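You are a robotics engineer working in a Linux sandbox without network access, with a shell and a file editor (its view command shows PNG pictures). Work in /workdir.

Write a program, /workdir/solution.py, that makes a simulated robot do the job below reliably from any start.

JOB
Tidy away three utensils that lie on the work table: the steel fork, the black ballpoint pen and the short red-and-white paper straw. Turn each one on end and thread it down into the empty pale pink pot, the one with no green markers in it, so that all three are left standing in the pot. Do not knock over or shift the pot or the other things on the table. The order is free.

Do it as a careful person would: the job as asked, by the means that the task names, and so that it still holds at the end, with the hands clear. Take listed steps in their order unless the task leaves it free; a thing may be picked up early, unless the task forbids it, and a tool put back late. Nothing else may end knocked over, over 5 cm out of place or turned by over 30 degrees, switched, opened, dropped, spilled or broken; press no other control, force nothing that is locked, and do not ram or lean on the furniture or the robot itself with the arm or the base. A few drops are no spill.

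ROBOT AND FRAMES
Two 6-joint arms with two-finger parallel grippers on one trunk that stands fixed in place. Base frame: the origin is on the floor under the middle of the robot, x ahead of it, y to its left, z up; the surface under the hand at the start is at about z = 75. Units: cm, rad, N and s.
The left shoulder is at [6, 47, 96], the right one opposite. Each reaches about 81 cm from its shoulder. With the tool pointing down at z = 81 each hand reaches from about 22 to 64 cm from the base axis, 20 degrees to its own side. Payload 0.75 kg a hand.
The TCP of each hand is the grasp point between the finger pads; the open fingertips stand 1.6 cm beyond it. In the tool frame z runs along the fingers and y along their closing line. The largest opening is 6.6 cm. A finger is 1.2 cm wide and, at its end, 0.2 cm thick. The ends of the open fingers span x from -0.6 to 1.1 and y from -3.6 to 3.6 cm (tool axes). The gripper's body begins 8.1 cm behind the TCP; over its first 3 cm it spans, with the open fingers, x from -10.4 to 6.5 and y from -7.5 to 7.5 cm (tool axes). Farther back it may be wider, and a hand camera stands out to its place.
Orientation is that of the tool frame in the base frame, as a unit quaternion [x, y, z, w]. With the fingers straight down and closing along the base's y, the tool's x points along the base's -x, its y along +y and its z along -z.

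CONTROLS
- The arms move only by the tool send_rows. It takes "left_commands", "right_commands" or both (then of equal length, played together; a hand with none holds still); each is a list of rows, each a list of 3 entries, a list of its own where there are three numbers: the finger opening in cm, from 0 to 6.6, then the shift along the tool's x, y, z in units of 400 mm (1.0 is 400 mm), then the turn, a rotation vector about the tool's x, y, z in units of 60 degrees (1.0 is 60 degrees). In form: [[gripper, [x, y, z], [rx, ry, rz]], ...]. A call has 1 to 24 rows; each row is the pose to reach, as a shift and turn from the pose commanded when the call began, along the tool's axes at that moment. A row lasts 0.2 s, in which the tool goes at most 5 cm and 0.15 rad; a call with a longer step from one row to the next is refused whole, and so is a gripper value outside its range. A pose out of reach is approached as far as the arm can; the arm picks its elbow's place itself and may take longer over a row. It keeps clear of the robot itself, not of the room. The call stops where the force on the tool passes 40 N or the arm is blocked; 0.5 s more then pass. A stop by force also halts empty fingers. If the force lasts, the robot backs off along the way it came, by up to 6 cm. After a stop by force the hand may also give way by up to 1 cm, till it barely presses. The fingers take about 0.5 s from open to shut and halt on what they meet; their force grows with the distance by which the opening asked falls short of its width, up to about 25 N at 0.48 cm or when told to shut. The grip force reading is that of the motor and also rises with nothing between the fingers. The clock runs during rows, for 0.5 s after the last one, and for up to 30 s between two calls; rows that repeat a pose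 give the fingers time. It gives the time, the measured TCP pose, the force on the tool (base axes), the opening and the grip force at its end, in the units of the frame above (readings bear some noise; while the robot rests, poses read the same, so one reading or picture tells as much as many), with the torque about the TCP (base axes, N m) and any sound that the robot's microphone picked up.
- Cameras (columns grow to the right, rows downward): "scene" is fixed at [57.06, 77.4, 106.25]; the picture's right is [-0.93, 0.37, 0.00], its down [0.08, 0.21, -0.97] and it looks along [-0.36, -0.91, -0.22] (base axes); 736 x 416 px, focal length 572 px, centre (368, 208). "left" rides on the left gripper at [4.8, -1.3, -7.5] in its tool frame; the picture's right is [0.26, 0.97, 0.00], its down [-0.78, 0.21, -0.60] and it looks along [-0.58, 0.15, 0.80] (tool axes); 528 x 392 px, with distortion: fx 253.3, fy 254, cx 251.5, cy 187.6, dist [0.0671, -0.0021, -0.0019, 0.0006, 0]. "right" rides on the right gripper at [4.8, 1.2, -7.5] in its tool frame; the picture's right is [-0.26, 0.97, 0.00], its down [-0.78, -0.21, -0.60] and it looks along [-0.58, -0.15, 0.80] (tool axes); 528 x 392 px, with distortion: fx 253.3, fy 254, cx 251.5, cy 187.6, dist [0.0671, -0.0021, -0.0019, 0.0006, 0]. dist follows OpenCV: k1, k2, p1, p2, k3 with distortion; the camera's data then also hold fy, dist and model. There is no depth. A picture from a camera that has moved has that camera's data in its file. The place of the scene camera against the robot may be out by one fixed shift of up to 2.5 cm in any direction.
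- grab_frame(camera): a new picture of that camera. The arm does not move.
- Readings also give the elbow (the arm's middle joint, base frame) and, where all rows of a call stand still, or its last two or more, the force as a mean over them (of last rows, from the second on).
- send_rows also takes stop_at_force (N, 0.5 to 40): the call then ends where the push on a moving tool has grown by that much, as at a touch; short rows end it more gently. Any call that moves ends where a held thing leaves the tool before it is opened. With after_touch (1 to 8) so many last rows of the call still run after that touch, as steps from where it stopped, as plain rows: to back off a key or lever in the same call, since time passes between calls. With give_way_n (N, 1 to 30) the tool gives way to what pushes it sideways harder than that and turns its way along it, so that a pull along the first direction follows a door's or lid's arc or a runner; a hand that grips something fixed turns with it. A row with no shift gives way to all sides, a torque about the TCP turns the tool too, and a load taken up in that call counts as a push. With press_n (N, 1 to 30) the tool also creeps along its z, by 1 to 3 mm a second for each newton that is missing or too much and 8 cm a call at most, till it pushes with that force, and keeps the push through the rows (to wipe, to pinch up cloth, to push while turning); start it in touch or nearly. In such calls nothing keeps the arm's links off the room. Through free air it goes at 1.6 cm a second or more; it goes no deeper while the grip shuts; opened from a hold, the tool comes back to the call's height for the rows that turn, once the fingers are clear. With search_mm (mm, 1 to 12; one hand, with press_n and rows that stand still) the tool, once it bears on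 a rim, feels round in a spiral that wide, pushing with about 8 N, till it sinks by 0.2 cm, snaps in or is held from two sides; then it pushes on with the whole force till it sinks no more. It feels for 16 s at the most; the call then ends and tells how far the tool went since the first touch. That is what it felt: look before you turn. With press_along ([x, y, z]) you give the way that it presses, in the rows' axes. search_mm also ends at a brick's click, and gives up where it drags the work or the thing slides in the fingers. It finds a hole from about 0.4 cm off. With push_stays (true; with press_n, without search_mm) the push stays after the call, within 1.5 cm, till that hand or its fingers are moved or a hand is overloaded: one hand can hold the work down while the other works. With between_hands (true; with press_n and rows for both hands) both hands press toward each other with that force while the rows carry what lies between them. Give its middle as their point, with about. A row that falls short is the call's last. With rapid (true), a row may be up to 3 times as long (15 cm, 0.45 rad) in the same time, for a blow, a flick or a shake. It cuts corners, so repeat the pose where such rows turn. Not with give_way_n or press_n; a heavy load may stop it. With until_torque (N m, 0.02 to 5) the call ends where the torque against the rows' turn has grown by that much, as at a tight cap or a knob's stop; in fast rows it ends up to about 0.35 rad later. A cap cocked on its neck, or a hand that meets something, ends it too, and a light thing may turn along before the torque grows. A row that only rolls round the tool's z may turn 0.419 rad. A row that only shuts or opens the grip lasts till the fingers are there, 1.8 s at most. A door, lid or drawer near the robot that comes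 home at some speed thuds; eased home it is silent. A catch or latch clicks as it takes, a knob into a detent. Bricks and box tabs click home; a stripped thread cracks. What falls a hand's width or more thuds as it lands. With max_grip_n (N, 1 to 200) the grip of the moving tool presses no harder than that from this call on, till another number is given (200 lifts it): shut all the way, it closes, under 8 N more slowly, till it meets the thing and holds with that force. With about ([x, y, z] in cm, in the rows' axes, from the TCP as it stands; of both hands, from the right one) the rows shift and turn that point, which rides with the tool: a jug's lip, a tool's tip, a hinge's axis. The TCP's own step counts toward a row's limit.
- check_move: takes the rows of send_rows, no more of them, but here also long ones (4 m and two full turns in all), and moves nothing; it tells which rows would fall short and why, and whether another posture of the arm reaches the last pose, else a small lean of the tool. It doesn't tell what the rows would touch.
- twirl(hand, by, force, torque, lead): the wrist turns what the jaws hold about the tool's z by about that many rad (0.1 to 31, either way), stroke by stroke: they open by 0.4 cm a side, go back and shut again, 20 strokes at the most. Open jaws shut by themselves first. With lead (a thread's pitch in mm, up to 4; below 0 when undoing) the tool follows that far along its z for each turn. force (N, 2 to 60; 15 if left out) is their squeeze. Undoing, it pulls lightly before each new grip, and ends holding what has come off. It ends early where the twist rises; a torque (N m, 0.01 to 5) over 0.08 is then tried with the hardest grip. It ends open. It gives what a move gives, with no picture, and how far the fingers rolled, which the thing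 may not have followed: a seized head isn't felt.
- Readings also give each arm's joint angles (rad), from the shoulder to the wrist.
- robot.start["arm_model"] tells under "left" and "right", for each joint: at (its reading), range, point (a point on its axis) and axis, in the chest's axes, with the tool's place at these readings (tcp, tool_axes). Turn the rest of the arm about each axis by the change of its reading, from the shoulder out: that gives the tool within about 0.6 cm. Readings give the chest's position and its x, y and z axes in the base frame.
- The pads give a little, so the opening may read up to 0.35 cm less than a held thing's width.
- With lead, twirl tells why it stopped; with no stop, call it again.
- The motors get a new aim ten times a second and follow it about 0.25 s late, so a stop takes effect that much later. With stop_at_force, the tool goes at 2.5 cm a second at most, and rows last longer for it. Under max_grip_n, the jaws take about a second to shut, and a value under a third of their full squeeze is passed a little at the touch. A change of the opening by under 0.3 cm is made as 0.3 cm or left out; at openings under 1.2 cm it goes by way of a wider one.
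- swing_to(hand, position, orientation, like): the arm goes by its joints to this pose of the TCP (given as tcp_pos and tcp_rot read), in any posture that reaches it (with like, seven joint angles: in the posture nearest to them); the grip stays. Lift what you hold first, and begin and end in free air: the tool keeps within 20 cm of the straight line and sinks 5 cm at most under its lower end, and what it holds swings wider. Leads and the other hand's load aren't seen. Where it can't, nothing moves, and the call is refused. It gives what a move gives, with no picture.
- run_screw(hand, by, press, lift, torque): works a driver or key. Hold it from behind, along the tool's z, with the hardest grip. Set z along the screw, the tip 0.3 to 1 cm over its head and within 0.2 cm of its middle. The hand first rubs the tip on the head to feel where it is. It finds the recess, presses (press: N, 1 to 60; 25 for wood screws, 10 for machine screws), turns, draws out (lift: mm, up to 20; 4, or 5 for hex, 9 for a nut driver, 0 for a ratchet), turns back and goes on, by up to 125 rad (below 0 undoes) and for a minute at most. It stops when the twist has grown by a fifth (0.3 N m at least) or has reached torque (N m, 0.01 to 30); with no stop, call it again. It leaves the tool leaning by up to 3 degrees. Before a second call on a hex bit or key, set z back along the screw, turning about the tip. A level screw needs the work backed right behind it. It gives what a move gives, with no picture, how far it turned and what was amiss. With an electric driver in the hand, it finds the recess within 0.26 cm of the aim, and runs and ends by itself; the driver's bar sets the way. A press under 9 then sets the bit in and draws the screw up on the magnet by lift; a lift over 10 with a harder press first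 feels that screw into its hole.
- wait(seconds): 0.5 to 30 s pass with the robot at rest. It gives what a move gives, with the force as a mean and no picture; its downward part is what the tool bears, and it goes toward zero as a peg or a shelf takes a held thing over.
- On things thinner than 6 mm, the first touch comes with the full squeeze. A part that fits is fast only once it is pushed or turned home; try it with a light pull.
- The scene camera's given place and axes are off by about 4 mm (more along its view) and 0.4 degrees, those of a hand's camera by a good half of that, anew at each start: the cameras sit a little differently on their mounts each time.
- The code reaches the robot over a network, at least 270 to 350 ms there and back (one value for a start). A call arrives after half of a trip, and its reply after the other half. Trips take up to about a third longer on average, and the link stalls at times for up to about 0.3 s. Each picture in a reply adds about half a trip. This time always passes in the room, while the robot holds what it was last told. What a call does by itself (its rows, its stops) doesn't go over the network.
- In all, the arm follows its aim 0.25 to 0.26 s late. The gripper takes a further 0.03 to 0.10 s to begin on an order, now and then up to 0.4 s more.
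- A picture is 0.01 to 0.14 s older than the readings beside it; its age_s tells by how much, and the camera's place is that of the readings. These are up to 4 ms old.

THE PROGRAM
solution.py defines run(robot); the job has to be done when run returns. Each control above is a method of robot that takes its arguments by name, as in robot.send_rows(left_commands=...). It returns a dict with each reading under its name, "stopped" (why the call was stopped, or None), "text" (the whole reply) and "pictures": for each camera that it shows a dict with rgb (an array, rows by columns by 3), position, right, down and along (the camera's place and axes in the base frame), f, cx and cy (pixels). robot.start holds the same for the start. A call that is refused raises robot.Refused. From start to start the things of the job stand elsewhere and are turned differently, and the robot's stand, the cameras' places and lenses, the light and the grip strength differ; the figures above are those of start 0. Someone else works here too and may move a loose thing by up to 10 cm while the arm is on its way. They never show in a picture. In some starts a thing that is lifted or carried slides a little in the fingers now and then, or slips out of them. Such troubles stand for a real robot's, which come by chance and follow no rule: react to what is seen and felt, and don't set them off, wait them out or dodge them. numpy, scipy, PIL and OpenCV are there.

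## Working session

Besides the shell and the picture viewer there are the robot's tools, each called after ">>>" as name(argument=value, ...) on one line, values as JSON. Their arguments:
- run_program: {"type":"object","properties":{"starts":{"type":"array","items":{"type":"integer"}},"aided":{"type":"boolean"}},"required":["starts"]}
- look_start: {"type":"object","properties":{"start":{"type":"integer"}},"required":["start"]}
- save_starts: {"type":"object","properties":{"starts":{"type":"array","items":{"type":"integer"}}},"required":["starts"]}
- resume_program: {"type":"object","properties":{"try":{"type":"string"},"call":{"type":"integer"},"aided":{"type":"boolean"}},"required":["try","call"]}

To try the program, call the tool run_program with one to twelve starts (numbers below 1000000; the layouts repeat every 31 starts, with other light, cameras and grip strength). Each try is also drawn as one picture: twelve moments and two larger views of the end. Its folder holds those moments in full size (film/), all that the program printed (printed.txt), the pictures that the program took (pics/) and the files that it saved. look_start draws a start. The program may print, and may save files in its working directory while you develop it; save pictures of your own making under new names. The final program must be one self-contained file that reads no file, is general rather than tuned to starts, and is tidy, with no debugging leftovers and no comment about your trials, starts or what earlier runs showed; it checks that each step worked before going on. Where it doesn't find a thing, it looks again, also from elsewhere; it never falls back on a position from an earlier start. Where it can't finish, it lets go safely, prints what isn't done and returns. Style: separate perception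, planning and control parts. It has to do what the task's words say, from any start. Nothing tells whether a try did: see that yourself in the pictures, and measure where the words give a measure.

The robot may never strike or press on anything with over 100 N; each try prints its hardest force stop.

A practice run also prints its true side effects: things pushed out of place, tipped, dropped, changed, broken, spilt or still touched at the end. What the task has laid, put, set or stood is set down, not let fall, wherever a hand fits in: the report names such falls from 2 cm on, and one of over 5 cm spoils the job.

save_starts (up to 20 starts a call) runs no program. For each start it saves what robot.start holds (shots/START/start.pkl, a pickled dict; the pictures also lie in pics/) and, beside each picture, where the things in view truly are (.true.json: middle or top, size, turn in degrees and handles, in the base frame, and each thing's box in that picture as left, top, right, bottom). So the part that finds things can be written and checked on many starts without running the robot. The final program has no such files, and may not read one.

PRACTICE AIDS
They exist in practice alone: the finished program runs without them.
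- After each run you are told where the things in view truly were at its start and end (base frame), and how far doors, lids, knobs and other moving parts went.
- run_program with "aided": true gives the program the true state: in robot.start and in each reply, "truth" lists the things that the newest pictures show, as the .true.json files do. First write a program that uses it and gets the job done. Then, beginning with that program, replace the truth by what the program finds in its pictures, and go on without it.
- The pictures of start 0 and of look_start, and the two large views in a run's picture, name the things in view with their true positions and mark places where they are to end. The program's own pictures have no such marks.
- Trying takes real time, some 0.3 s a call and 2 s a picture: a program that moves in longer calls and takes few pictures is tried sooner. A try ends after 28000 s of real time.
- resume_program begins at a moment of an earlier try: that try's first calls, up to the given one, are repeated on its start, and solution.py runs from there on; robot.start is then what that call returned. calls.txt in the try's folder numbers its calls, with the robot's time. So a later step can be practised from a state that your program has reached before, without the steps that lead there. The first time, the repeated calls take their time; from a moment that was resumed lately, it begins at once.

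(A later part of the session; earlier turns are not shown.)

```bash
cd /workdir && cat src/d_plan.py src/e_control.py
```

```text
# ============================================================================
# Planning
# ============================================================================

def box_points(xs, ys, zs, spacing=1.5):
    return np.array(list(itertools.product(
        *(np.linspace(low, high, math.ceil((high - low) / spacing) + 1) for low, high in (xs, ys, zs)))))


BODY = np.vstack([box_points((-3.0, 3.0), (-7.5, 7.5), (-10.5, -7.5)),        # rail
                  box_points((3.5, 6.5), (-2.8, 2.8), (-10.5, -7.2)),         # camera
                  box_points((-10.4, -4.4), (-2.8, 2.8), (-14.0, -8.1), 3),   # block opposite
                  box_points((-3.5, 3.5), (-3.5, 3.5), (-23.0, -13.0), 3.5)])  # wrist
SKEWS = np.radians([0, -10, 10, -20, 20, -30, 30, -40, 40])


@functools.lru_cache(maxsize=None)
def finger_points(gap):
    """Points on both fingers and between them, in the tool frame."""
    hulls = finger_hulls(gap)
    edges = np.vstack([np.linspace(hulls[0][:4], hulls[0][4:], 7).reshape(-1, 3), hulls[2], hulls[4]])
    return np.vstack([edges * [1, share, 1] for share in (1, 0.4, -0.4, -1)])


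def shortfall(value, wanted):
    return max(0.0, 1 - value / wanted) ** 2


@dataclass
class Scene:
    """What is known of the table."""
    pot: np.ndarray = None                          # middle of the rim
    lying: dict = field(default_factory=dict)       # rods by kind
    standing: dict = field(default_factory=dict)
    clutter: np.ndarray = None                      # over TableMap.AREA: where there is no bare table
    elbow_room: np.ndarray = None                   # and the distance to what may be tall

    def set_clutter(self, covered, tall):
        """Take in the clutter masks, without the utensils, the pot and its shadow."""
        x, y = TableMap.AREA.mesh()
        tall = tall & (np.hypot(x - self.pot[0], y - self.pot[1]) > 13)
        for rod in self.lying.values():
            tall &= rod.distance(np.dstack([x, y, np.full_like(x, SURFACE_Z)])) > 2.5
        self.clutter = covered
        self.elbow_room = cv2.distanceTransform(np.uint8(~tall), cv2.DIST_L2, 5) * TableMap.AREA.cell

    def clearance(self, points, ignore=None):
        """Least distance from points to the robot's stand, the pot and the utensils."""
        nearest = np.hypot(np.maximum(points[:, 0] - PLINTH_FRONT_X, 0),
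                           np.maximum(points[:, 2] - PLINTH_TOP_Z, 0))
        for x, y, radius in COLUMNS:
            nearest = np.minimum(nearest, np.hypot(points[:, 0] - x, points[:, 1] - y) - radius)
        if self.pot is not None:
            radius = np.hypot(*(points - self.pot)[:, :2].T)
            across = np.maximum(np.maximum(radius - POT_RADIUS, POT_BORE - radius), 0)
            nearest = np.minimum(nearest, np.hypot(across, np.maximum(points[:, 2] - POT_RIM_Z, 0)))
        for rod in [*self.lying.values(), *self.standing.values()]:
            if rod.kind != ignore:
                nearest = np.minimum(nearest, rod.distance(points) - rod.kind.radius)
        return nearest.min()

    def hides(self, rod, eye):
        """Whether other things cover much of a lying rod's place, seen from a point."""
        return np.mean([self.clearance(np.linspace(point, eye, 40), rod.kind) < 0.8 for point in rod.points()]) > 0.3

    def hand_clearance(self, pose, gap, ignore=None):
        body = pose.apply(BODY)
        if np.any(self.covered(body) & (body[:, 2] < CLUTTER_Z + 0.6)):
            return 0.0
        return min(self.clearance(np.vstack([body, pose.apply(finger_points(gap))]), ignore),
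                   body[:, 2].min() - TABLE_Z)

    def covered(self, points):
        if self.clutter is None:
            return np.zeros(len(points), bool)
        return TableMap.AREA.lookup(self.clutter, points)

    def room(self, points):
        """Least distance from points to whatever may be tall."""
        if self.elbow_room is None:
            return math.inf
        return np.hypot(TableMap.AREA.lookup(self.elbow_room, points), np.maximum(points[:, 2] - TALL_Z, 0)).min()

    def crowding(self, pose):
        """The cost of having the hand's body low over other things, or close to tall ones."""
        body = pose.apply(BODY)
        overhang = np.mean(self.covered(body) * np.clip((TABLE_Z + 18 - body[:, 2]) / 12, 0, 1))
        return 6 * overhang + 20 * shortfall(self.room(body), 5.0)

    def move_pot(self, centre):
        """Put the pot, with what stands in it, where it is seen."""
        self.standing = {kind: rod.shifted(centre - self.pot) for kind, rod in self.standing.items()}
        self.pot = centre

    def summit(self):
        """Height of the pot with what stands in it."""
        return max([POT_RIM_Z] + [rod.head[2] for rod in self.standing.values()])


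@dataclass
class Move:
    """A pose for one hand, the utensil's place in that hand, and how awkward it is."""
    side: str
    pose: Pose
    cargo: Rod
    cost: float


class Planner:
    EMPTY_FLOOR = TABLE_Z + 18      # lowest point of an empty hand on its way
    LADEN_FLOOR = TABLE_Z + 11      # and of a hand with its utensil
    FOOT_GAP = 0.9                  # between foot and pot floor when the fingers open
    SHIFT_COST = 7.0                # of laying a utensil somewhere else first

    def __init__(self, table, scene):
        self.table, self.scene = table, scene

    def slack(self, side, *poses):
        arm = self.table.arms[side]
        return min(arm.slack(self.table.readings(side, pose)) for pose in poses)

    def outward(self, side, point):
        return azimuth(point - self.table.arms[side].shoulder)

    def within_reach(self, side, pose):
        """The pose, drawn toward the shoulder if it lies too far out."""
        arm = self.table.arms[side]
        for _ in range(30):
            if arm.stretch(pose) > 1.5:
                break
            pose = pose.shifted(-heading(self.outward(side, pose.p - arm.hand * pose.R[:, 2])))
        return pose

    # ---- grasps ----

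    def grasp(self, side, rod, lean, skew=0.0, hold=None, backward=False):
        """Fingertips on the surface astride a lying rod, leaning toward its foot.

        With a skew the fingers stand askew to the rod and turn it as they close.
        """
        kind = rod.kind
        hold = hold or kind.hold
        along = azimuth(rod.footward)
        spot = rod.foot - hold * heading(along) - kind.rise(0) * UP
        axes = tool_axes(along + skew + math.pi * backward, lean)
        pose = Pose(spot - axes @ lowest_tip(axes), axes)
        foot = spot + hold * heading(along + skew) + kind.rise(0) * UP
        cargo = Rod(kind, foot, foot + kind.length * unit(spot + kind.rise(hold) * UP - foot))
        cost = self._stance_cost(side, pose, kind) + kind.stiffness * (skew / rad(15)) ** 2
        return Move(side, pose, cargo.carried_by(pose.inverse()), cost)

    def lift(self, pose, cargo):
        """Poses that raise a grasped rod, drawing it out from under the plinth first."""
        rod = cargo.carried_by(pose)
        under = PLINTH_FRONT_X + 1.5 - min(rod.foot[0], rod.head[0])
        if under <= 0:
            return [pose.shifted(3 * UP)]
        out = under * heading(0)
        return [pose.shifted(0.4 * UP), pose.shifted(out + 0.4 * UP), pose.shifted(out + 3 * UP)]

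    def _stance_cost(self, side, pose, kind):
        slack = self.slack(side, pose, pose.shifted(4 * UP))
        clearance = self.scene.hand_clearance(pose, kind.opening, ignore=kind) if slack > 0.01 else 0
        if clearance < 0.6:
            return math.inf
        return 14 * shortfall(clearance, 3.5) + 4 * shortfall(slack, 0.3) + self.scene.crowding(pose)

    def pick(self, rod, sides=SIDES):
        """The grasp that is best together with the insertion it leads to; its cost is that of both."""
        rods = [rod, rod.reversed()] if rod.kind.reversible else [rod]
        options = []
        for side, way, lean, skew in itertools.product(sides, rods, range(40, 4, -5), SKEWS):
            grasp = self.grasp(side, way, rad(lean), skew)
            grasp.cost += ((lean - 35) / 20) ** 2
            options.append((grasp, lean))
        best, onward = None, {}
        for grasp, lean in sorted(options, key=lambda option: option[0].cost):
            if grasp.cost >= (best.cost if best else math.inf):
                break
            if (grasp.side, lean) not in onward:
                onward[grasp.side, lean] = self.insertion(grasp.side, grasp.cargo)
            if onward[grasp.side, lean]:
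                grasp.cost += onward[grasp.side, lean].cost
                best = grasp if not best or grasp.cost < best.cost else best
        return best

    def fetch(self, rod):
        """The grasp to make, with a set-down pose if the rod has to be laid elsewhere first; or None."""
        grasp = self.pick(rod)
        if grasp is None or grasp.cost > self.SHIFT_COST + 4:
            shift = self.shift(rod)
            if shift and (grasp is None or shift[0].cost < grasp.cost):
                return shift
        return grasp and (grasp, None)

    def shift(self, rod):
        """A grasp and a set-down that bring the rod to a better place, or None."""
        kind = rod.kind
        holds = (0.5, 0.3, 0.7) if kind.reversible else (kind.hold / kind.length, 0.42, 0.3)
        grasps = []
        for side, lean, skew, hold, backward in itertools.product(
                SIDES, (-30, -20, -10, 0, 5, 10, 20, 30, 40), SKEWS, holds, (False, True)):
            grasps.append(self.grasp(side, rod, rad(lean), skew, hold * kind.length, backward))
            grasps[-1].cost += ((lean - 10) / 40) ** 2 + 4 * abs(hold - holds[0])
        grasps.sort(key=lambda grasp: grasp.cost)
        usual = {side: self.insertion(side, self.grasp(side, rod, rad(35)).cargo) for side in SIDES}
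        usual = {side: move.cost for side, move in usual.items() if move}
        best = None
        for side in SIDES:
            grasp = next(grasp for grasp in grasps if grasp.side == side)
            if not usual or grasp.cost == math.inf:
                continue
            for cost, place in self._free_places(rod):
                cost += grasp.cost + self.SHIFT_COST
                if best and cost + min(usual.values()) >= best[0].cost:
                    break
                turn = rot_z(azimuth(place.footward) - azimuth(grasp.cargo.carried_by(grasp.pose).footward))
                axes = turn @ grasp.pose.R
                pose = Pose(place.foot - axes @ grasp.cargo.foot, axes)
                cost += self._stance_cost(side, pose, kind)
                if cost < math.inf:
                    cost += min(self.grasp(other, place, rad(35)).cost + usual[other] for other in usual)
                if cost < (best[0].cost if best else math.inf):
                    best = Move(side, grasp.pose, grasp.cargo, cost), pose
        return best

    def _free_places(self, rod):
        """Places on the bare table between the arms for a rod, as (cost, rod), the nearest first."""
        kind, places = rod.kind, []
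        for dx, dy, turn in itertools.product(range(-24, 25, 4), range(-36, 37, 4), range(-180, 180, 30)):
            place = Rod.lying(kind, rod.middle + (dx, dy, 0), azimuth(-rod.footward) + rad(turn))
            places.append((math.hypot(dx, dy) / 12 + abs(turn) / 120, place))
        for cost, place in sorted(places, key=lambda entry: entry[0]):
            points = place.points()
            if (np.abs(points[:, 1]).max() < COLUMNS[1][1] and not self.scene.covered(points).any()
                    and self.scene.clearance(points, ignore=kind) > 4 and self.scene.room(points) > 8):
                yield cost, place

    # ---- insertions ----

    def insertion(self, side, cargo):
        """The best pose with the utensil threaded into the pot, or None.

        The fingers lean toward the pot from its side; the utensil's head leans away from them.
        """
        scene, kind = self.scene, cargo.kind
        down = cargo.footward
        crook = math.atan2(-down[0], down[2])
        depth = POT_RIM_Z - POT_FLOOR_Z
        best = None
        for turn, tilt in itertools.product(np.radians(sorted(range(-180, 180, 15), key=abs)),
                                            np.radians([16, 10, 22, 28])):
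            lean = crook - tilt
            if not 0 <= lean <= rad(60):
                continue
            axes = tool_axes(turn + math.pi, -lean)
            slant = axes @ down
            centred = scene.pot + slant * (depth - self.FOOT_GAP) / -slant[2] * [0.5, 0.5, 1]
            middle = Pose(centred - axes @ cargo.foot, axes)
            base_cost = (((tilt - rad(16)) / rad(10)) ** 2 + (max(0, lean - rad(42)) / rad(10)) ** 2
                         + (turn / rad(70)) ** 2)
            if best and base_cost >= best.cost:
                continue
            outside = self.hover(middle, cargo), self.standoff(side, middle, cargo)
            slack = self.slack(side, middle, *outside)
            if slack < 0.03 or min(scene.hand_clearance(pose, 1.0, kind) for pose in outside) < 2:
                continue
            base_cost += 4 * shortfall(slack, 0.3)
            for ahead, aside in itertools.product((0, -0.6, 0.6), (0, -0.7, 0.7, -1.4, 1.4)):
                pose = middle.shifted(ahead * heading(turn) + aside * heading(turn + math.pi / 2))
                rod = cargo.carried_by(pose)
                inside = np.linspace(rod.foot, rod.foot - slant * depth / -slant[2], 10)
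                to_wall = POT_BORE - kind.radius - np.hypot(*(inside - scene.pot)[:, :2].T).max()
                to_others = min([other.distance(rod.points(20)[2:]).min() - other.kind.radius - kind.radius
                                 for other in scene.standing.values()], default=9.0)
                cost = base_cost + 8 * shortfall(to_wall, 1.8) + 3 * shortfall(to_others, 1.0)
                if to_wall < 0.3 or (best and cost >= best.cost):
                    continue
                clearance = scene.hand_clearance(pose, kind.release, ignore=kind)
                cost += 10 * shortfall(clearance, 1.6) + scene.crowding(pose)
                if clearance > 0.1 and (not best or cost < best.cost):
                    best = Move(side, pose, cargo, cost)
        return best

    def hover(self, pose, cargo, height=None):
        """The pose drawn back along the utensil until its foot is at that height, or over everything."""
        rod = cargo.carried_by(pose)
        height = height or self.scene.summit() + 1.8
        return pose.shifted(rod.footward * (height - rod.foot[2]) / rod.footward[2])

    def standoff(self, side, pose, cargo, target=None):
        """Near the pot, from where the camera sees its place, or another target, beside the utensil."""
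        target = self.scene.pot if target is None else target
        axes = tool_axes(azimuth(pose.R[:, 2]) + math.pi, -rad(25))
        eye = self.table.mount(side).p
        sight = axes @ (np.array([1.6, math.copysign(3.5, eye[1]), 1.6]) - eye)
        height = self.scene.summit() + 2.5 + (axes @ (eye - cargo.foot))[2]
        return Pose(target + sight * (height - POT_RIM_Z) / sight[2] - axes @ eye, axes)

    # ---- looks and routes ----

    def look(self, side, point, facing, tilts=(15, 30, 45, 55), distances=(22, 26, 31)):
        """A pose from which the camera sees the point between the open fingertips, or None."""
        mount = self.table.mount(side)
        sight = unit(FINGERTIP - mount.p)
        dip = math.atan2(-sight[0], sight[2])
        for swing, tilt, distance in itertools.product((0, -20, 20, -45, 45, -90, 90, 180), tilts, distances):
            axes = tool_axes(facing + rad(swing), rad(tilt) - dip)
            pose = Pose(point - axes @ (mount.p + distance * sight), axes)
            if (self.slack(side, pose) > 0.08 and self.lowest(pose) > TABLE_Z + 6
                    and self.scene.hand_clearance(pose, OPEN) > 3):
                return pose
        return None

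    @staticmethod
    def outline(pose, cargo=None):
        parts = [BODY, finger_points(1.0), cargo.points()] if cargo else [BODY, finger_points(OPEN)]
        return pose.apply(np.vstack(parts))

    def lowest(self, pose, cargo=None):
        return self.outline(pose, cargo)[:, 2].min()

    def clear_above(self, side, pose, cargo=None):
        """The pose raised until hand and utensil are over the pot and all in it."""
        return self.within_reach(side, pose.shifted(max(0, self.scene.summit() + 2 - self.lowest(pose, cargo)) * UP))

    def route(self, side, begin, goal, cargo=None, floor=None):
        """Joint stops that lead up from one pose, across, and down to another."""
        floor = floor or (self.LADEN_FLOOR if cargo else self.EMPTY_FLOOR)
        for extra in range(0, 19, 3):
            tops = [self.within_reach(side, pose.shifted(max(0, floor + extra - self.lowest(pose, cargo)) * UP))
                    for pose in (begin, goal)]
            ends = [self.table.readings(side, pose) for pose in tops]
            outlines = [self.outline(self.table.true_pose(side, q), cargo) for q in np.linspace(*ends, 25)]
            if all(points[:, 2].min() > floor - 1.5 and min(self.scene.clearance(points), self.scene.room(points)) > 1.8
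                   for points in outlines):
                break
        rise = [begin.toward(tops[0], share) for share in (0.25, 0.5, 0.75, 1)]
        fall = [tops[1].toward(goal, share) for share in (0, 0.25, 0.5, 0.75, 1)]
        return [self.table.readings(side, pose) for pose in rise + fall]


# ============================================================================
# Control
# ============================================================================

class Setback(Exception):
    """A step did not work out; the job may try again."""


class Hand:
    """Moves one arm to true poses, allowing for its reading errors and joint friction."""

    def __init__(self, robot, side, table):
        self.robot, self.side, self.table = robot, side, table
        self.arm = table.arms[side]
        self.opening = OPEN
        self.cargo = None           # the utensil it holds, in the tool frame
        self.source = None          # the pose at which it took that
        self.slipped = False        # whether that has left the fingers
        self.offset = np.zeros(3)   # true place as last seen, less that reckoned from the joints
        self._read(robot.start)
        self.aim = self.read_pose   # commanded pose, in the readings' terms

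    def _read(self, reply):
        side = self.side
        self.q = np.array(reply[side + "_joint angles"])[Kinematics.JOINTS]
        self.gap = reply[side + "_finger_gap"]
        self.read_pose = Pose(np.array(reply[side + "_tcp_pos"]),
                              Rotation.from_quat(reply[side + "_tcp_rot"]).as_matrix())

    @property
    def pose(self):
        return self.table.true_pose(self.side, self.q).shifted(self.offset)

    def joints_for(self, pose):
        return self.table.readings(self.side, pose.shifted(-self.offset))

    def picture(self, search=None):
        """A new view; with a search radius it is also tied into the table map."""
        view = self.table.view(self.robot.grab_frame(camera=self.side)["pictures"][self.side], self.side, self.gap)
        if search:
            self.table.add(view, search)
        self.offset = view.tool.p - self.table.true_pose(self.side, self.q).p
        return view

    def synchronise(self):
        """Swing to the pose that is read, which makes command and posture known. Needs free air."""
        self.aim = self.read_pose
        try:
            self._read(self.robot.swing_to(hand=self.side, position=self.aim.p.tolist(),
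                                           orientation=Rotation.from_matrix(self.aim.R).as_quat().tolist(),
                                           like=np.insert(self.arm.joints(self.aim), 2, 0.0).tolist()))
        except self.robot.Refused:
            pass

    def _send(self, poses, **options):
        """Play commanded poses as rows."""
        for first in range(0, len(poses), 24):
            batch = poses[first:first + 24]
            rows = [[self.opening, (self.aim.local(pose.p) / 40).tolist(),
                     (rotvec(self.aim.R.T @ pose.R) / rad(60)).tolist()] for pose in batch]
            try:
                reply = self.robot.send_rows(**{self.side + "_commands": rows}, **options)
            except self.robot.Refused as refusal:
                raise Setback(f"a move of the {self.side} arm was refused: {refusal}")
            self._read(reply)
            self.aim = self.read_pose if reply["stopped"] else batch[-1]
            if reply["stopped"]:
                self.slipped = self.slipped or "left the tool" in reply["stopped"]
                raise Setback(f"the {self.side} arm was stopped: {reply['stopped']}")

    def _lags(self, q):
        """How far the command is ahead of a joint that moves down, and up, its range."""
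        elbow, wrist, tool = self.arm.links(q)
        out = heading(self.arm.sense * q[0])
        upper, hand = (elbow - self.arm.shoulder) @ out, (tool.p - wrist) @ out
        return (1e-3 * np.array([-2.3, -25 - 0.9 * upper - 0.3 * hand, -17, -2.1, -4.5, -3]),
                1e-3 * np.array([2.9, 4.5 - 0.3 * (upper + hand), 0.5 - 0.25 * hand, 4.3, 3.8, 3.9]))

    def _rows(self, path, step):
        """Commanded poses along a dense joint path, each joint led by its friction."""
        lead = self.arm.joints(self.aim) - self.q
        poses, last, last_q = [], self.aim, self.q
        for k, (before, q) in enumerate(zip(path, path[1:]), 1):
            lead = np.clip(lead + 10 * (q - before), *self._lags(q))
            pose = self.arm.pose(np.clip(q + lead, self.arm.low, self.arm.high))
            distance, angle = last.apart(pose)
            share = max(distance / step, angle / min(0.06 * step, 0.15), np.abs(q - last_q).max() / 0.3)
            if share >= 0.85 or k == len(path) - 1:
                count = max(1, math.ceil(max(distance / 4.8, angle / 0.147, share / 1.3)))
                poses += [last.toward(pose, (n + 1) / count) for n in range(count)]
                last, last_q = pose, q
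        return poses

    def follow(self, stops, step=3.5, rest=1):
        """Go through joint readings, straight in joint space between them."""
        if np.abs(self.arm.joints(self.read_pose) - self.q).max() > 1:
            raise Setback(f"the {self.side} wrist has turned over")
        path = [self.q]
        for stop in stops:
            count = max(1, math.ceil(np.abs(stop - path[-1]).max() / 0.005))
            path += list(np.linspace(path[-1], stop, count + 1)[1:])
        poses = self._rows(path, step)
        self._send(poses + poses[-1:] * rest)

    def line(self, *goals, step=1.5):
        """Go straight from one true pose to the next."""
        stops, begin = [], self.pose
        for goal in goals:
            distance, angle = begin.apart(goal)
            count = max(1, math.ceil(max(distance / 1.0, angle / 0.05)))
            stops += [self.joints_for(begin.toward(goal, (k + 1) / count)) for k in range(count)]
            begin = goal
        if np.abs(np.diff([self.q] + stops, axis=0)).max() > 2:
            raise Setback(f"the {self.side} wrist cannot follow a straight line here")
        self.follow(stops, step)

    def trim(self, goal, point=FINGERTIP, tolerance=0.2, tries=2):
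        """Work off what is left of a tool point's way to where a true pose puts it."""
        for _ in range(tries):
            if np.linalg.norm(self.pose.apply(point) - goal.apply(point)) < tolerance:
                break
            miss = self.joints_for(goal) - self.q
            command = self.arm.joints(self.aim)
            low, high = self._lags(self.q)
            slack = np.where(miss > 0, np.maximum(high - command + self.q, 0), np.minimum(low - command + self.q, 0))
            self.nudge(self.arm.pose(command + miss + 0.85 * slack * (np.abs(miss) > 0.0025)))

    def nudge(self, aim, step=0.8):
        """Move the commanded pose itself."""
        distance, angle = self.aim.apart(aim)
        count = max(1, math.ceil(max(distance / step, angle / 0.1)))
        self._send([self.aim.toward(aim, (k + 1) / count) for k in range(count)] + [aim])

    def touch_down(self, goal, hover):
        """Rest the fingertips on the surface, or a hair over it; tells whether they got down to the goal."""
        tip = lowest_tip(goal.R)
        self._feel(goal, tip)
        surface = self.read_pose.apply(tip)[2]
        self._ease(tip, 0.1 * hover)
        if hover and self.read_pose.apply(tip)[2] > surface + 0.22:
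            return self.touch_down(goal, hover=False)
        return (self.pose.apply(tip) - goal.apply(tip))[2] < 0.8

    def _feel(self, goal, tip, step=0.15):
        """Go down in small steps until the tip stays put for longer than friction alone explains."""
        self.line(goal.shifted(2 * UP), goal.shifted(0.6 * UP), step=0.6)
        stalls = 0
        while stalls < 3 and (self.pose.apply(tip) - goal.apply(tip))[2] > -0.8:
            before = self.read_pose.apply(tip)[2]
            self.nudge(self.aim.shifted(-step * UP))
            stalls = 0 if before - self.read_pose.apply(tip)[2] > 0.35 * step else stalls + 1

    def _ease(self, tip, rise):
        """Stop pressing, by leaving the joints to their friction, and raise the tip with the wrist."""
        low, high = self._lags(self.q)
        inset = 0.15 * (high - low)
        lead = np.clip(self.arm.joints(self.aim) - self.q, low + inset, high - inset)
        heights = [self.arm.pose(self.q + change).apply(tip)[2] for change in 1e-3 * np.eye(7, 6, -1)]
        slopes = (np.array(heights[1:]) - heights[0]) / 1e-3 * [0, 0, 0, 1, 1, 0]
        turn = rise * slopes / max(slopes @ slopes, 25.0)
        lead = np.where(np.abs(turn) > 0.001, np.where(turn > 0, high, low), lead)
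        self.nudge(self.arm.pose(self.q + turn + lead), step=3.0)

    def clasp(self, cargo, source):
        """Shut the fingers on a utensil; tells whether they hold it, and opens them again if not."""
        self.cargo, self.source, self.slipped = cargo, source, False
        self.grip(0, rows=6, max_grip_n=cargo.kind.squeeze)
        if not self.holds():
            self.release(cargo.kind.opening)
        return self.cargo is not None

    def release(self, opening=None):
        """Open the fingers; gives the place of what they held."""
        rod, self.cargo = self.cargo.carried_by(self.pose), None
        self.grip(opening or rod.kind.release, rows=5)
        return rod

    def holds(self):
        """Whether the finger gap is that of its utensil."""
        return self.cargo.kind.gaps[0] < self.gap < self.cargo.kind.gaps[1]

    def grip(self, opening, rows=3, **options):
        self.opening = float(opening)
        self._send([self.aim] * rows, **options)
```

```bash
cd /workdir && cat src/f_job.py
```

```text
# ============================================================================
# The job
# ============================================================================

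TROUBLES = (Setback, ArithmeticError, ValueError, cv2.error)     # a fit on a bad picture may break down


class Job:
    ORDER = (STRAW, PEN, FORK)      # the shortest first, while the fingers still have room at the rim
    TRIES = 5
    PARK = (28, 50, 106, 0, 0)      # x, y, z, facing and lean in degrees, for the left hand
    SURVEY = ((32, 42, 104, 0, -15), (32, 22, 104, 0, -20), (32, 3, 103, 0, -10), (44, 8, 101, -20, 5),
              (46, 22, 100, -90, -10), (42, 30, 102, -170, -30), (44, 24, 100, 80, -15))
    SURVEY_SHIFTS = ((0, 0), (5, 7), (-3, -5))

    def __init__(self, robot):
        arms = {side: Kinematics(robot.start, side) for side in SIDES}
        self.table = TableMap(robot.start, arms)
        self.hands = {side: Hand(robot, side, self.table) for side in SIDES}
        self.scene = Scene()
        self.planner = Planner(self.table, self.scene)
        self.out = set(SIDES)       # hands that are not parked
        self.leads = {}             # by kind: places that are worth a close look
        self.doubted = {}           # by kind: a place that looked empty from between the fingers
        self.laid = {}              # by kind: where a hand has just set it down
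        self.origins = {}           # by kind: where it was first taken up
        self.stowed = set()         # kinds that have been seen standing in the pot
        self.first_views = []       # of the table as it was found
        self.sweeps = 0

    # ---- getting about ----

    @staticmethod
    def station(side, x, y, z, facing, lean):
        mirror = 1 if side == "left" else -1
        return Pose(np.array([x, mirror * y, z], float), tool_axes(mirror * rad(facing), rad(lean)))

    def park(self, side):
        if side in self.out:
            hand = self.hands[side]
            hand.follow(self.planner.route(side, hand.pose, self.station(side, *self.PARK)))
            self.out.discard(side)

    def go(self, side, goal, floor=None):
        """Take one hand to a pose, with the other one parked."""
        for other in self.out - {side}:
            self.park(other)
        self.out.add(side)
        hand = self.hands[side]
        hand.follow(self.planner.route(side, hand.pose, goal, hand.cargo, floor), step=2.5 if hand.cargo else 3.5)

    # ---- looking ----

    def look_from(self, side, pose, search=0.9):
        self.hands[side].opening = OPEN
        self.go(side, pose)
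        return self.hands[side].picture(search)

    def looks(self, point, side=None, facing=None, swings=(0, 70), **options):
        """Close views of a point, each from somewhere else; that hand and that direction first."""
        side = side or SIDES[int(point[1] < 0)]
        sides = sorted(SIDES, key=lambda other: other != side)
        for side, swing in itertools.product(sides, swings):
            angle = self.planner.outward(side, point) if facing is None else facing
            pose = self.planner.look(side, point, angle + rad(swing), **options)
            if pose is not None:
                yield self.look_from(side, pose)

    def survey(self):
        """Look the whole table over, each time from other places, and note what may be where."""
        dx, dy = self.SURVEY_SHIFTS[self.sweeps % len(self.SURVEY_SHIFTS)]
        views = [self.look_from(side, self.station(side, x + dx, y + dy, *rest), 0.9 if self.sweeps else 5.0)
                 for side in SIDES for x, y, *rest in self.SURVEY]
        if not self.sweeps:
            self.table.rebuild()
            self.first_views = views
        self.sweeps += 1
        leads = {kind: [rod for _, rod in self.sight_lying(kind, views)[:4]]
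                 for kind in self.ORDER if kind not in self.stowed}
        self.scene.lying = {kind: rods[0] for kind, rods in leads.items() if rods}
        centres = [self.scene.pot] * (self.scene.pot is not None) + [centre for _, centre in find_pot(views)]
        if not any(self.sight_pot(view, centre) for centre in centres
                   for view in itertools.islice(self.looks_into(centre), 2)):
            raise Setback("the empty pot was not found")
        self.scene.set_clutter(*find_clutter(views))
        self.leads = leads

    def sight_lying(self, kind, views, near=None):
        """Sightings of a utensil at different places, the best first; once handled it may rest on any side."""
        kinds = (FORK, *FALLEN_FORKS) if kind == FORK and kind in self.origins else (kind,)
        sightings = sorted((entry for way in kinds for entry in find_lying(way, views, near)), key=lambda entry: -entry[0])
        kept = []
        for fit, rod in sightings:
            if (all(np.linalg.norm(rod.middle - other.middle) > 2.5 for _, other in kept)
                    and not self.is_look_alike(fit, rod, views)):
                kept.append((fit, rod))
        return kept

    def is_look_alike(self, fit, rod, views):
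        """Whether a sighting is of what stands in the pot, or of what was there while the utensil lay elsewhere."""
        if rod.kind.on_edge and all(self.scene.hides(rod, view.camera.p) for view in views):
            return True
        origin = self.origins.get(rod.kind, rod)
        return origin.distance(rod.middle) > 3 and refine_lying(rod, self.first_views)[0] > 0.55 * fit

    def looks_into(self, centre, side=None, facing=None):
        """Views of a pot: one from straight above, the others aslant."""
        yield from itertools.islice(self.looks(centre, side, facing, tilts=(0, 15, 30, 45)), 1)
        yield from self.looks(centre, side, facing, swings=(60, -60), tilts=(20, 35, 5), distances=(26, 31))

    def sight_pot(self, view, near):
        """Bring the pot's place up to date if the view shows it."""
        sightings = find_pot([view], near)
        if not sightings or sightings[0][0] < SURE:
            return False
        self.scene.move_pot(sightings[0][1])
        return True

    def inspect_pot(self, kind, wanted=SURE, side=None, facing=None):
        """Look into the pot from several sides for a utensil and for those before it; tells if it stands there."""
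        needed = {**dict.fromkeys(self.stowed, LIKELY), kind: wanted}
        sights, seen = [], {}
        for view in itertools.islice(self.looks_into(self.scene.pot, side, facing), 4):
            if self.sight_pot(view, self.scene.pot):
                sights.append((view, self.scene.pot))
                sightings = [find_standing(other, sights) for other in needed]
                seen = {rod.kind: rod for fit, rod in sightings if fit > needed[rod.kind]}
                self.scene.standing.update(seen)
            if len(sights) > 1 and len(seen) == len(needed):
                break
        self.stowed = set(seen)
        return kind in seen

    def confirm(self, rod):
        """A plan to fetch the utensil that close looks show at or near a place; or None."""
        kind = rod.kind
        for _ in range(3):
            plan = self.planner.fetch(rod)
            side, facing = (plan[0].side, azimuth(-plan[0].pose.R[:, 0])) if plan else (None, None)
            spot = rod.middle - 0.15 * kind.length * heading(facing) if plan else rod.middle
            view = next(self.looks(spot, side, facing), None)
            sightings = self.sight_lying(kind, [view], rod.middle) if view else []
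            laid = self.laid.pop(kind, None)
            if not sightings:
                return None
            fit, seen = sightings[0]
            if np.linalg.norm(seen.middle - rod.middle) < 2.5 and (fit > SURE or laid):
                self.scene.lying[kind] = seen if fit > SURE else laid
                return self.planner.fetch(self.scene.lying[kind])
            rod = seen
        return None

    def locate(self, kind):
        """A plan to fetch the utensil from where it lies now; None if it turns out to stand in the pot."""
        if not self.leads.get(kind):
            self.survey()
        while self.leads[kind]:
            plan = self.confirm(self.leads[kind].pop(0))
            if plan:
                self.leads[kind] = [self.scene.lying[kind]]
                return plan
        self.scene.lying.pop(kind, None)
        if not self.inspect_pot(kind, LIKELY if kind in self.scene.standing else SURE):
            raise Setback("it was not found where a hand can take it")
        return None

    # ---- handling ----

    def take(self, grasp):
        hand, kind = self.hands[grasp.side], grasp.cargo.kind
        above = grasp.pose.shifted(2.2 * UP)
        hand.opening = kind.opening
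        self.go(grasp.side, grasp.pose.shifted(4 * UP), floor=TABLE_Z + 6)
        hand.line(above, step=1.0)
        hand.trim(above)
        rod, doubted = self.scene.lying[kind], self.doubted.pop(kind, None)
        looked_twice = doubted is not None and np.linalg.norm(doubted.middle - rod.middle) < 1
        if not looked_twice and presence(rod, hand.picture()) < SURE:
            self.doubted[kind] = rod
            raise Setback("it seems to have been moved")
        if not self.touch_down(hand, grasp.pose):
            raise Setback("the fingers came down on something")
        along = grasp.cargo.footward
        miss = grasp.pose.apply(FINGERTIP) - hand.pose.apply(FINGERTIP)
        self.origins.setdefault(kind, rod)
        if not hand.clasp(grasp.cargo.shifted(along * (miss @ grasp.pose.R @ along)), grasp.pose):
            raise Setback("the fingers missed it")
        del self.scene.lying[kind]
        self.scene.standing.pop(kind, None)
        hand.line(*self.planner.lift(hand.pose, hand.cargo), step=1.0)
        self.check_grip(hand)

    def touch_down(self, hand, pose):
        """Over cards the fingertips stay just clear, so as not to drag them."""
        tips = pose.apply([FINGERTIP + (0, y, 0) for y in (-2, 0, 2)])
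        return hand.touch_down(pose, hover=self.scene.covered(tips).any())

    @staticmethod
    def check_grip(hand):
        if not hand.holds():
            raise Setback("it is no longer between the fingers")

    def lay(self, hand, pose):
        """Set the utensil down flat on the table."""
        self.go(hand.side, pose.shifted(3 * UP), floor=TABLE_Z + 6)
        hand.trim(pose.shifted(3 * UP))
        held = hand.holds()
        self.touch_down(hand, pose)
        rod = hand.release(hand.cargo.kind.opening).on_table()
        self.scene.lying[rod.kind], self.leads[rod.kind] = rod, [rod]
        if held:
            self.laid[rod.kind] = rod
        hand.line(hand.pose.shifted(4 * UP), step=1.0)

    def sight_from_standoff(self, hand):
        """Carry the utensil upright to the pot and look where that is now; tells whether it was seen."""
        side, expected = hand.side, self.scene.pot
        move = self.planner.insertion(side, hand.cargo)
        for shift in ((0, 0, 0), (0, 7, 0), (0, -7, 0), (7, 0, 0), (-7, 0, 0)) if move else ():
            standoff = self.planner.standoff(side, move.pose, hand.cargo, expected + shift)
            if self.planner.slack(side, standoff) > 0:
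                self.go(side, standoff)
                self.check_grip(hand)
                if self.sight_pot(hand.picture(), expected):
                    return True
        return False

    def aim(self, hand):
        """The pose that threads the utensil into the pot, planned after a look at it."""
        for _ in range(3):
            expected = self.scene.pot
            if not self.sight_from_standoff(hand):
                break
            move = self.planner.insertion(hand.side, hand.cargo)
            if move and np.linalg.norm(self.scene.pot - expected) < 2:
                return move.pose
        raise Setback("no way into the pot was found")

    def thread(self, hand):
        """Thread the utensil down into the pot, let go, and see that it stands."""
        pose = self.aim(hand)
        mouth = self.planner.hover(pose, hand.cargo, POT_RIM_Z + 1.0)
        hand.line(self.planner.hover(pose, hand.cargo).shifted(1.0 * UP), mouth)
        hand.trim(mouth, hand.cargo.foot, 0.3)
        self.check_grip(hand)
        hand.line(pose, step=1.0)
        rod = hand.release()
        self.scene.standing[rod.kind] = rod
        self.leads[rod.kind] = []
        hand.line(hand.pose.shifted(-6 * pose.R[:, 2] + 2 * UP))
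        if not self.inspect_pot(rod.kind, SURE, hand.side, azimuth(-pose.R[:, 0])):
            raise Setback("it is not seen standing in the pot")

    def stow(self, kind):
        """Put a utensil into the pot, or lay it where it is easier to take."""
        plan = self.locate(kind)
        if plan:
            grasp, set_down = plan
            self.take(grasp)
            if set_down:
                self.lay(self.hands[grasp.side], set_down)
            else:
                self.thread(self.hands[grasp.side])

    def recover(self, hand, let_go):
        """Back away upward, and lay down what is still held where it came from."""
        if hand.cargo and (hand.slipped or let_go):
            rod = hand.release()
            self.leads[rod.kind] = [rod.on_table()]
        free = self.planner.clear_above(hand.side, hand.pose, hand.cargo)
        hand.nudge(hand.aim.shifted(free.p - hand.pose.p), step=1.5)
        hand.synchronise()
        if hand.cargo:
            self.lay(hand, hand.source)

    def attempt(self, what, action, *arguments):
        """An action's result; or None after a setback, with the hands free and empty again."""
        try:
            return action(*arguments)
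        except TROUBLES as trouble:
            print(f"{what}: {trouble}")
        for side in sorted(self.out):
            for last in (False, False, True):
                try:
                    self.recover(self.hands[side], let_go=last)
                    break
                except TROUBLES as trouble:
                    print(f"backing off: {trouble}")
        return None

    def park_both(self):
        for hand in sorted(self.hands.values(), key=lambda hand: -abs(hand.pose.p[1])):
            self.park(hand.side)
        return True

    def run(self):
        for hand in self.hands.values():
            hand.synchronise()
        self.attempt("parking", self.park_both)
        for kind, _ in itertools.product(self.ORDER * 2, range(self.TRIES)):
            if kind not in self.stowed:
                self.attempt(kind.name, self.stow, kind)
        for _ in range(2):
            if self.attempt("parking", self.park_both):
                break
        missing = [kind.name for kind in self.ORDER if kind not in self.stowed]
        print(f"Not seen standing in the pot: {', '.join(missing)}." if missing else "All three stand in the pot.")


def run(robot):
    Job(robot).run()
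```

```bash
cd /workdir && cat exp/dev.py exp/drops.py lib/data.py lib/summ.py; ls; ls -d tries/* 2>/dev/null | tail -20
```

```text
# ---- development harness ----
import pickle, time
np.set_printoptions(suppress=True, linewidth=200, precision=2)
LIMIT=[520]; LOG=[]; NOTES=open('notes.txt','w'); SPY=[None]
TRUE_NAMES={'straw':'paper straw','pen':'ballpoint pen','fork':'fork'}
def note(*a):
    print('%3d'%SPY[0].n,*a,file=NOTES,flush=True)
class Spy:
    def __init__(s,robot): s.robot=robot; s.start=robot.start; s.Refused=robot.Refused; s.truth={}; s.when={}; s.n=0; SPY[0]=s; s.see(robot.start); s.last=None
    def see(s,r):
        for t in r.get('truth') or []:
            if True:
                old=s.truth.get(t['name'])
                s.truth[t['name']]=t; s.when[t['name']]=s.n
                if t['name'] not in ('fork','ballpoint pen','paper straw','pen pot','instruction card','record card','used glove','jigger'): continue
                if old and t['name'] not in TRUE_NAMES.values() and 'centre' in t and np.linalg.norm(np.subtract(old['centre'],t['centre']))>0.25: note('MOVED',t['name'],old['centre'],t['centre'])
                if old and t['name'] in TRUE_NAMES.values() and max(old['centre'][2],t['centre'][2])<77 and np.linalg.norm(np.subtract(old['centre'],t['centre']))>1.0: note('MOVED',t['name'],old['centre'],t['centre'],old.get('yaw'),t.get('yaw'))
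    def __getattr__(s,name):
        def call(**kw):
            r=getattr(s.robot,name)(**kw); s.n+=1; s.see(r); s.last=r
            if name=='grab_frame':
                pic=dict(r['pictures'][kw['camera']])
                LOG.append(dict(n=s.n,cam=kw['camera'],pic=pic,truth=dict(s.truth),when=dict(s.when),gap=getattr(s,'gaps',{}).get(kw['camera'],6.6)))
            elif 'left_finger_gap' in r: s.gaps={k:r[k+'_finger_gap'] for k in SIDES}
            if s.n>LIMIT[0]: raise SystemExit('too long')
            if r.get('stopped'): note(name,'STOPPED',r['stopped'])
            if r.get('sound') or 'sound' in r.get('text','').lower(): note(name,'SOUND',[l for l in r['text'].split('\n') if 'sound' in l.lower()])
            return r
        return call
def brief(t): return t and (t['centre'],t.get('yaw'),t.get('tilt'),t.get('foot_top_z'))
def held(hand,tag):
    s=SPY[0]; cargo=hand.cargo; name=TRUE_NAMES[cargo.kind.name]; t=s.truth.get(name)
    if LOG: LOG[-1].update(tag=tag,kind=cargo.kind.name,cargo=(cargo.foot,cargo.head))
    if t is None or s.when[name]<s.n: note('  ',tag,'gap',hand.gap); return
    rod=cargo.carried_by(hand.pose)
    note('  ',tag,'gap',hand.gap,'true-pred(tool)',hand.pose.R.T@(np.array(t['centre'])-rod.middle),'tilt',t.get('tilt'),'pred %.0f'%math.degrees(math.asin(-rod.footward[2])),'foot z',t['foot_top_z'][0],'pred %.1f'%rod.foot[2])
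def wrap_method(cls,name):
    def deco(f):
        old=getattr(cls,name)
        setattr(cls,name,lambda self,*a,**k: f(old,self,*a,**k))
    return deco
@wrap_method(Hand,'picture')
def _(old,self,search=None):
    v=old(self,search); LOG[-1].update(search=search,tool=(v.tool.p,v.tool.R),camera=(v.camera.p,v.camera.R),view=v if search else None)
    if self.cargo: held(self,'carry')
    return v
STEPS=[]
@wrap_method(Hand,'nudge')
def _(old,self,aim,**k):
    tip=lowest_tip(self.read_pose.R); a=self.read_pose.apply(tip); old(self,aim,**k); STEPS.append(self.read_pose.apply(tip)-a)
@wrap_method(Hand,'touch_down')
def _(old,self,goal,hover):
    STEPS.clear(); r=old(self,goal,hover); tip=lowest_tip(goal.R)
    note('  touch',np.array(STEPS)[:-1,2],'ease' if hover else 'back',STEPS[-1],'F',SPY[0].last[self.side+'_contact_force'],'miss',self.pose.apply(tip)-goal.apply(tip)); return r
@wrap_method(Hand,'grip')
def _(old,self,opening,**k):
    old(self,opening,**k)
    if opening==0: note('  closed',self.gap)
@wrap_method(Hand,'release')
def _(old,self,*opening):
    if SPY[0].truth: self.picture()
    return old(self,*opening)
@wrap_method(Job,'take')
def _(old,self,grasp):
    note('grasp',grasp.cargo.kind.name,grasp.cargo.kind.curl if grasp.cargo.kind==FORK and grasp.cargo.kind is not FORK else '',grasp.side,'lean %.0f cost %.1f'%(math.degrees(math.asin(-grasp.pose.R[2,0])),grasp.cost)); old(self,grasp)
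    if SPY[0].truth: self.hands[grasp.side].picture()
@wrap_method(Job,'lay')
def _(old,self,hand,pose): note('lay',pose.p); old(self,hand,pose)
@wrap_method(Job,'aim')
def _(old,self,hand):
    pose=old(self,hand)
    note('  insert turn %.0f lean %.0f' % (math.degrees(azimuth(pose.R[:, 2])), math.degrees(math.acos(-pose.R[2, 2]))))
    return pose
_fl,_fs,_fp,_pr=find_lying,find_standing,find_pot,presence
def find_lying(kind,views,near=None):
    f=_fl(kind,views,near); t=SPY[0].truth.get(TRUE_NAMES[kind.name]); LOG[-1].update(tag='look',kind=kind.name)
    note('  lying',kind.name if kind in (PEN,STRAW) or kind is FORK else 'up' if kind.curl[1] else 'edge',np.array([x for x,_ in f[:3]]),f[0][1].middle[:2] if f else None,t and t['centre']); return f
def find_standing(kind,sights):
    f=_fs(kind,sights); LOG[-1].update(tag='inspect'); note('  standing',kind.name,'%.2f'%f[0],f[1].middle,brief(SPY[0].truth.get(TRUE_NAMES[kind.name]))); return f
def find_pot(views,near=None):
    f=_fp(views,near); t=SPY[0].truth.get('pen pot'); note('  pot',np.array([x for x,_ in f]),f[0][1][:2] if f else None,t and t['centre']); return f
def presence(rod,view):
    f=_pr(rod,view); LOG[-1].update(tag='above',kind=rod.kind.name); note('  presence %.2f'%f); return f
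MAIN=[lambda robot: Job(robot).run()]
def run(robot):
    robot=Spy(robot)
    try: MAIN[0](robot)
    finally:
        for e in LOG:
            v=e.pop('view',None)
            if v is not None: e.update(tool=(v.tool.p,v.tool.R),camera=(v.camera.p,v.camera.R))
        start={k:v for k,v in robot.start.items()}
        pickle.dump(LOG,open('log.pkl','wb')); pickle.dump(start,open('start.pkl','wb'))

import random
LIMIT[0]=1100
RNG=random.Random(); BUDGET={'straw':1,'pen':1,'fork':2}; FUSE=[None]
@wrap_method(Job,'thread')
def _(old,self,hand):
    name=hand.cargo.kind.name
    FUSE[0]=RNG.randrange(3,38) if BUDGET[name]>0 else None
    try: old(self,hand)
    finally: FUSE[0]=None
@wrap_method(Hand,'_send')
def _(old,self,poses,**k):
    if FUSE[0] is None or not self.cargo: return old(self,poses,**k)
    if len(poses)<FUSE[0]:
        FUSE[0]-=len(poses); return old(self,poses,**k)
    n,FUSE[0]=FUSE[0],None; old(self,poses[:n],**k)
    BUDGET[self.cargo.kind.name]-=1; note('STOPPED forced drop',self.cargo.carried_by(self.pose).foot)
    keep=self.opening; self.opening=float(self.gap+1.2); old(self,[self.aim]*3); self.opening=keep; self.slipped=True
    raise Setback('forced drop')
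def main(robot):
    RNG.seed(int(robot.start['right_tcp_pos'][0]*100)+int(robot.start['left_tcp_pos'][1]*100)); Job(robot).run()
MAIN[0]=main
import pickle,glob,os,sys,time
for f in ('a_head','b_map'): exec(open(f'/workdir/src/{f}.py').read())
if os.path.exists('/workdir/src/c_find.py'): exec(open('/workdir/src/c_find.py').read())
import warnings; warnings.simplefilter('ignore')
np.set_printoptions(suppress=True,precision=2,linewidth=170)
TN={'straw':'paper straw','pen':'ballpoint pen','fork':'fork'}
def load(run):
    log=pickle.load(open(run+'/log.pkl','rb')); out=[]
    for i,e in enumerate(log):
        if 'camera' not in e: continue
        v=View(e['pic'],e['cam'],e['gap']); v.camera=Pose(*e['camera']); v.tool=Pose(*e['tool'])
        v.mask_fingers(v.tool.inverse().then(v.camera)); v.e=e; v.i=i; out.append(v)
    return out
def true_rod(v,k):
    t=v.e['truth'].get(TN[k.name])
    if t is None: return None
    c=np.array(t['centre'],float); u=heading(rad(t['yaw'])); c[2]=t['foot_top_z'][0]+k.rise(0)
    return Rod(k,c+u*k.length/2,c-u*k.length/2)
def strip(v,rod,half=2.5,cell=0.05,z=None,extra=2):
    u=heading(azimuth(rod.footward)); n=np.cross(UP,u); L=rod.kind.length/2+extra
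    a,b=np.meshgrid(np.arange(-L,L,cell),np.arange(-half,half,cell))
    P=rod.middle+a[...,None]*u+b[...,None]*n
    if z is not None: P[...,2]=z
    return np.uint8(np.nan_to_num(v.sample(v.rgb,P)))
def save(name,ims,cols,scale=1):
    h=max(i.shape[0] for i in ims); w=max(i.shape[1] for i in ims)
    ims=[np.pad(i if i.ndim==3 else np.dstack([i]*3),((0,h-i.shape[0]+2),(0,w-i.shape[1]+2),(0,0))) for i in ims]
    while len(ims)%cols: ims.append(np.zeros_like(ims[0]))
    im=np.vstack([np.hstack(ims[k:k+cols]) for k in range(0,len(ims),cols)])
    cv2.imwrite('/workdir/v/'+name,cv2.resize(np.uint8(im[...,::-1]),None,fx=scale,fy=scale,interpolation=cv2.INTER_AREA))
RUNS=sorted(glob.glob('/workdir/runs/00[89]_*'))
import json
def start_truth(s):
    th={}
    for c in ['scene','left','right']:
        for t in json.load(open(f'/workdir/shots/{s%31}/pics/000_{c}.true.json'))['things']: th.setdefault(t['name'],t)
    return th
def talls(th):
    f=th['fork']; R=rot_z(rad(f['yaw']))[:2,:2]
    return {n:(R@(np.array(c)-[45.1,-8.5])+f['centre'][:2],r,h) for n,c,r,h in (('jigger',(67.3,-5.2),2.0,83.5),('glass',(74.1,24.6),4.25,91.4),('spray',(67.5,-29.4),1.6,85.6))}
def inspects(name='inspect'):
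    out=[]
    for run,d,pot,inside in pickle.load(open(f'/workdir/keep/{name}.pkl','rb')):
        v=View.__new__(View); v.__dict__.update(d)
        for k in ('camera','tool','reported'): setattr(v,k,Pose(*d[k]))
        v.run,v.pot,v.inside=run,pot,inside; out.append(v)
    return out
def crop(v,c,half=90):
    p=np.int32(v.pixels(c)); return np.pad(v.rgb,((half,half),(half,half),(0,0)))[p[1]:p[1]+2*half,p[0]:p[0]+2*half]
def postures():
    out=[]
    for e in pickle.load(open('/workdir/keep/postures.pkl','rb')):
        v=View(e['pic'],e['cam'],e['gap']); v.camera=Pose(*e['camera']); v.tool=Pose(*e['tool']); v.mask_fingers(v.tool.inverse().then(v.camera)); e.pop('pic'); v.e=e
        v.c=np.array(e['t']['centre'])+e['bias']*[1,1,0]; v.face=e['face']; v.yaw=rad(e['t']['yaw']); out.append(v)
    return out
def mkview(x):
    v=View(x['pic'],x['cam'],x['gap']); v.camera=Pose(*x['camera']); v.tool=Pose(*x['tool']); v.mask_fingers(v.tool.inverse().then(v.camera)); return v
import sys,glob,re,os
for d in sorted(glob.glob('/workdir/runs/%s_*'%sys.argv[1]),key=lambda d:int(d.split('start')[1])):
    n=int(d.split('start')[1]); print('==',os.path.basename(d),'layout',n%31,'|',' / '.join(l.strip() for l in open(d+'/printed.txt')))
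    if not os.path.exists(d+'/notes.txt'): continue
    L=open(d+'/notes.txt').read().split('\n'); out=[]
    for l in L:
        if 'grasp' in l: out.append('\n   '+re.sub(r'\s+',' ',l))
        elif 'presence' in l: out.append('p'+l.split()[-1])
        elif 'touch' in l: out.append('z'+re.findall(r'[-\d.]+',l.split('miss')[1])[2])
        elif 'closed' in l: out.append('g'+l.split()[-1])
        elif 'carry' in l and 'tilt' in l:
            m=re.search(r'tilt (\S+) pred (\S+) foot z (\S+) pred (\S+)',l); out.append('t%s/%s'%(m[1],m[2])+('(%+.1f)'%(float(m[3])-float(m[4]))))
        elif 'insert' in l: out.append('ins'+l.split()[-1])
        elif re.match(r'\s*\d+\s+pot ',l): out.append('P'+(re.findall(r'\[([\d.]*)',l)[0] or '-'))
        elif 'standing' in l: out.append('S'+l.split()[2][0]+l.split()[3])
        elif re.match(r'\s*\d+\s+lying',l): out.append('L'+l.split()[2][0]+(re.findall(r'\[([\d.]*)',l)[0] or '-'))
        elif 'MOVED' in l or 'STOPPED' in l or 'SOUND' in l or ' lay ' in l: out.append('<<'+re.sub(r'\s+',' ',l)+'>>')
    print('  ',' '.join(out))
build.sh
exp
keep
lib
pics
res.txt
runs
sheet.py
shots
solution.py
src
start0
tool_list.py
v
```

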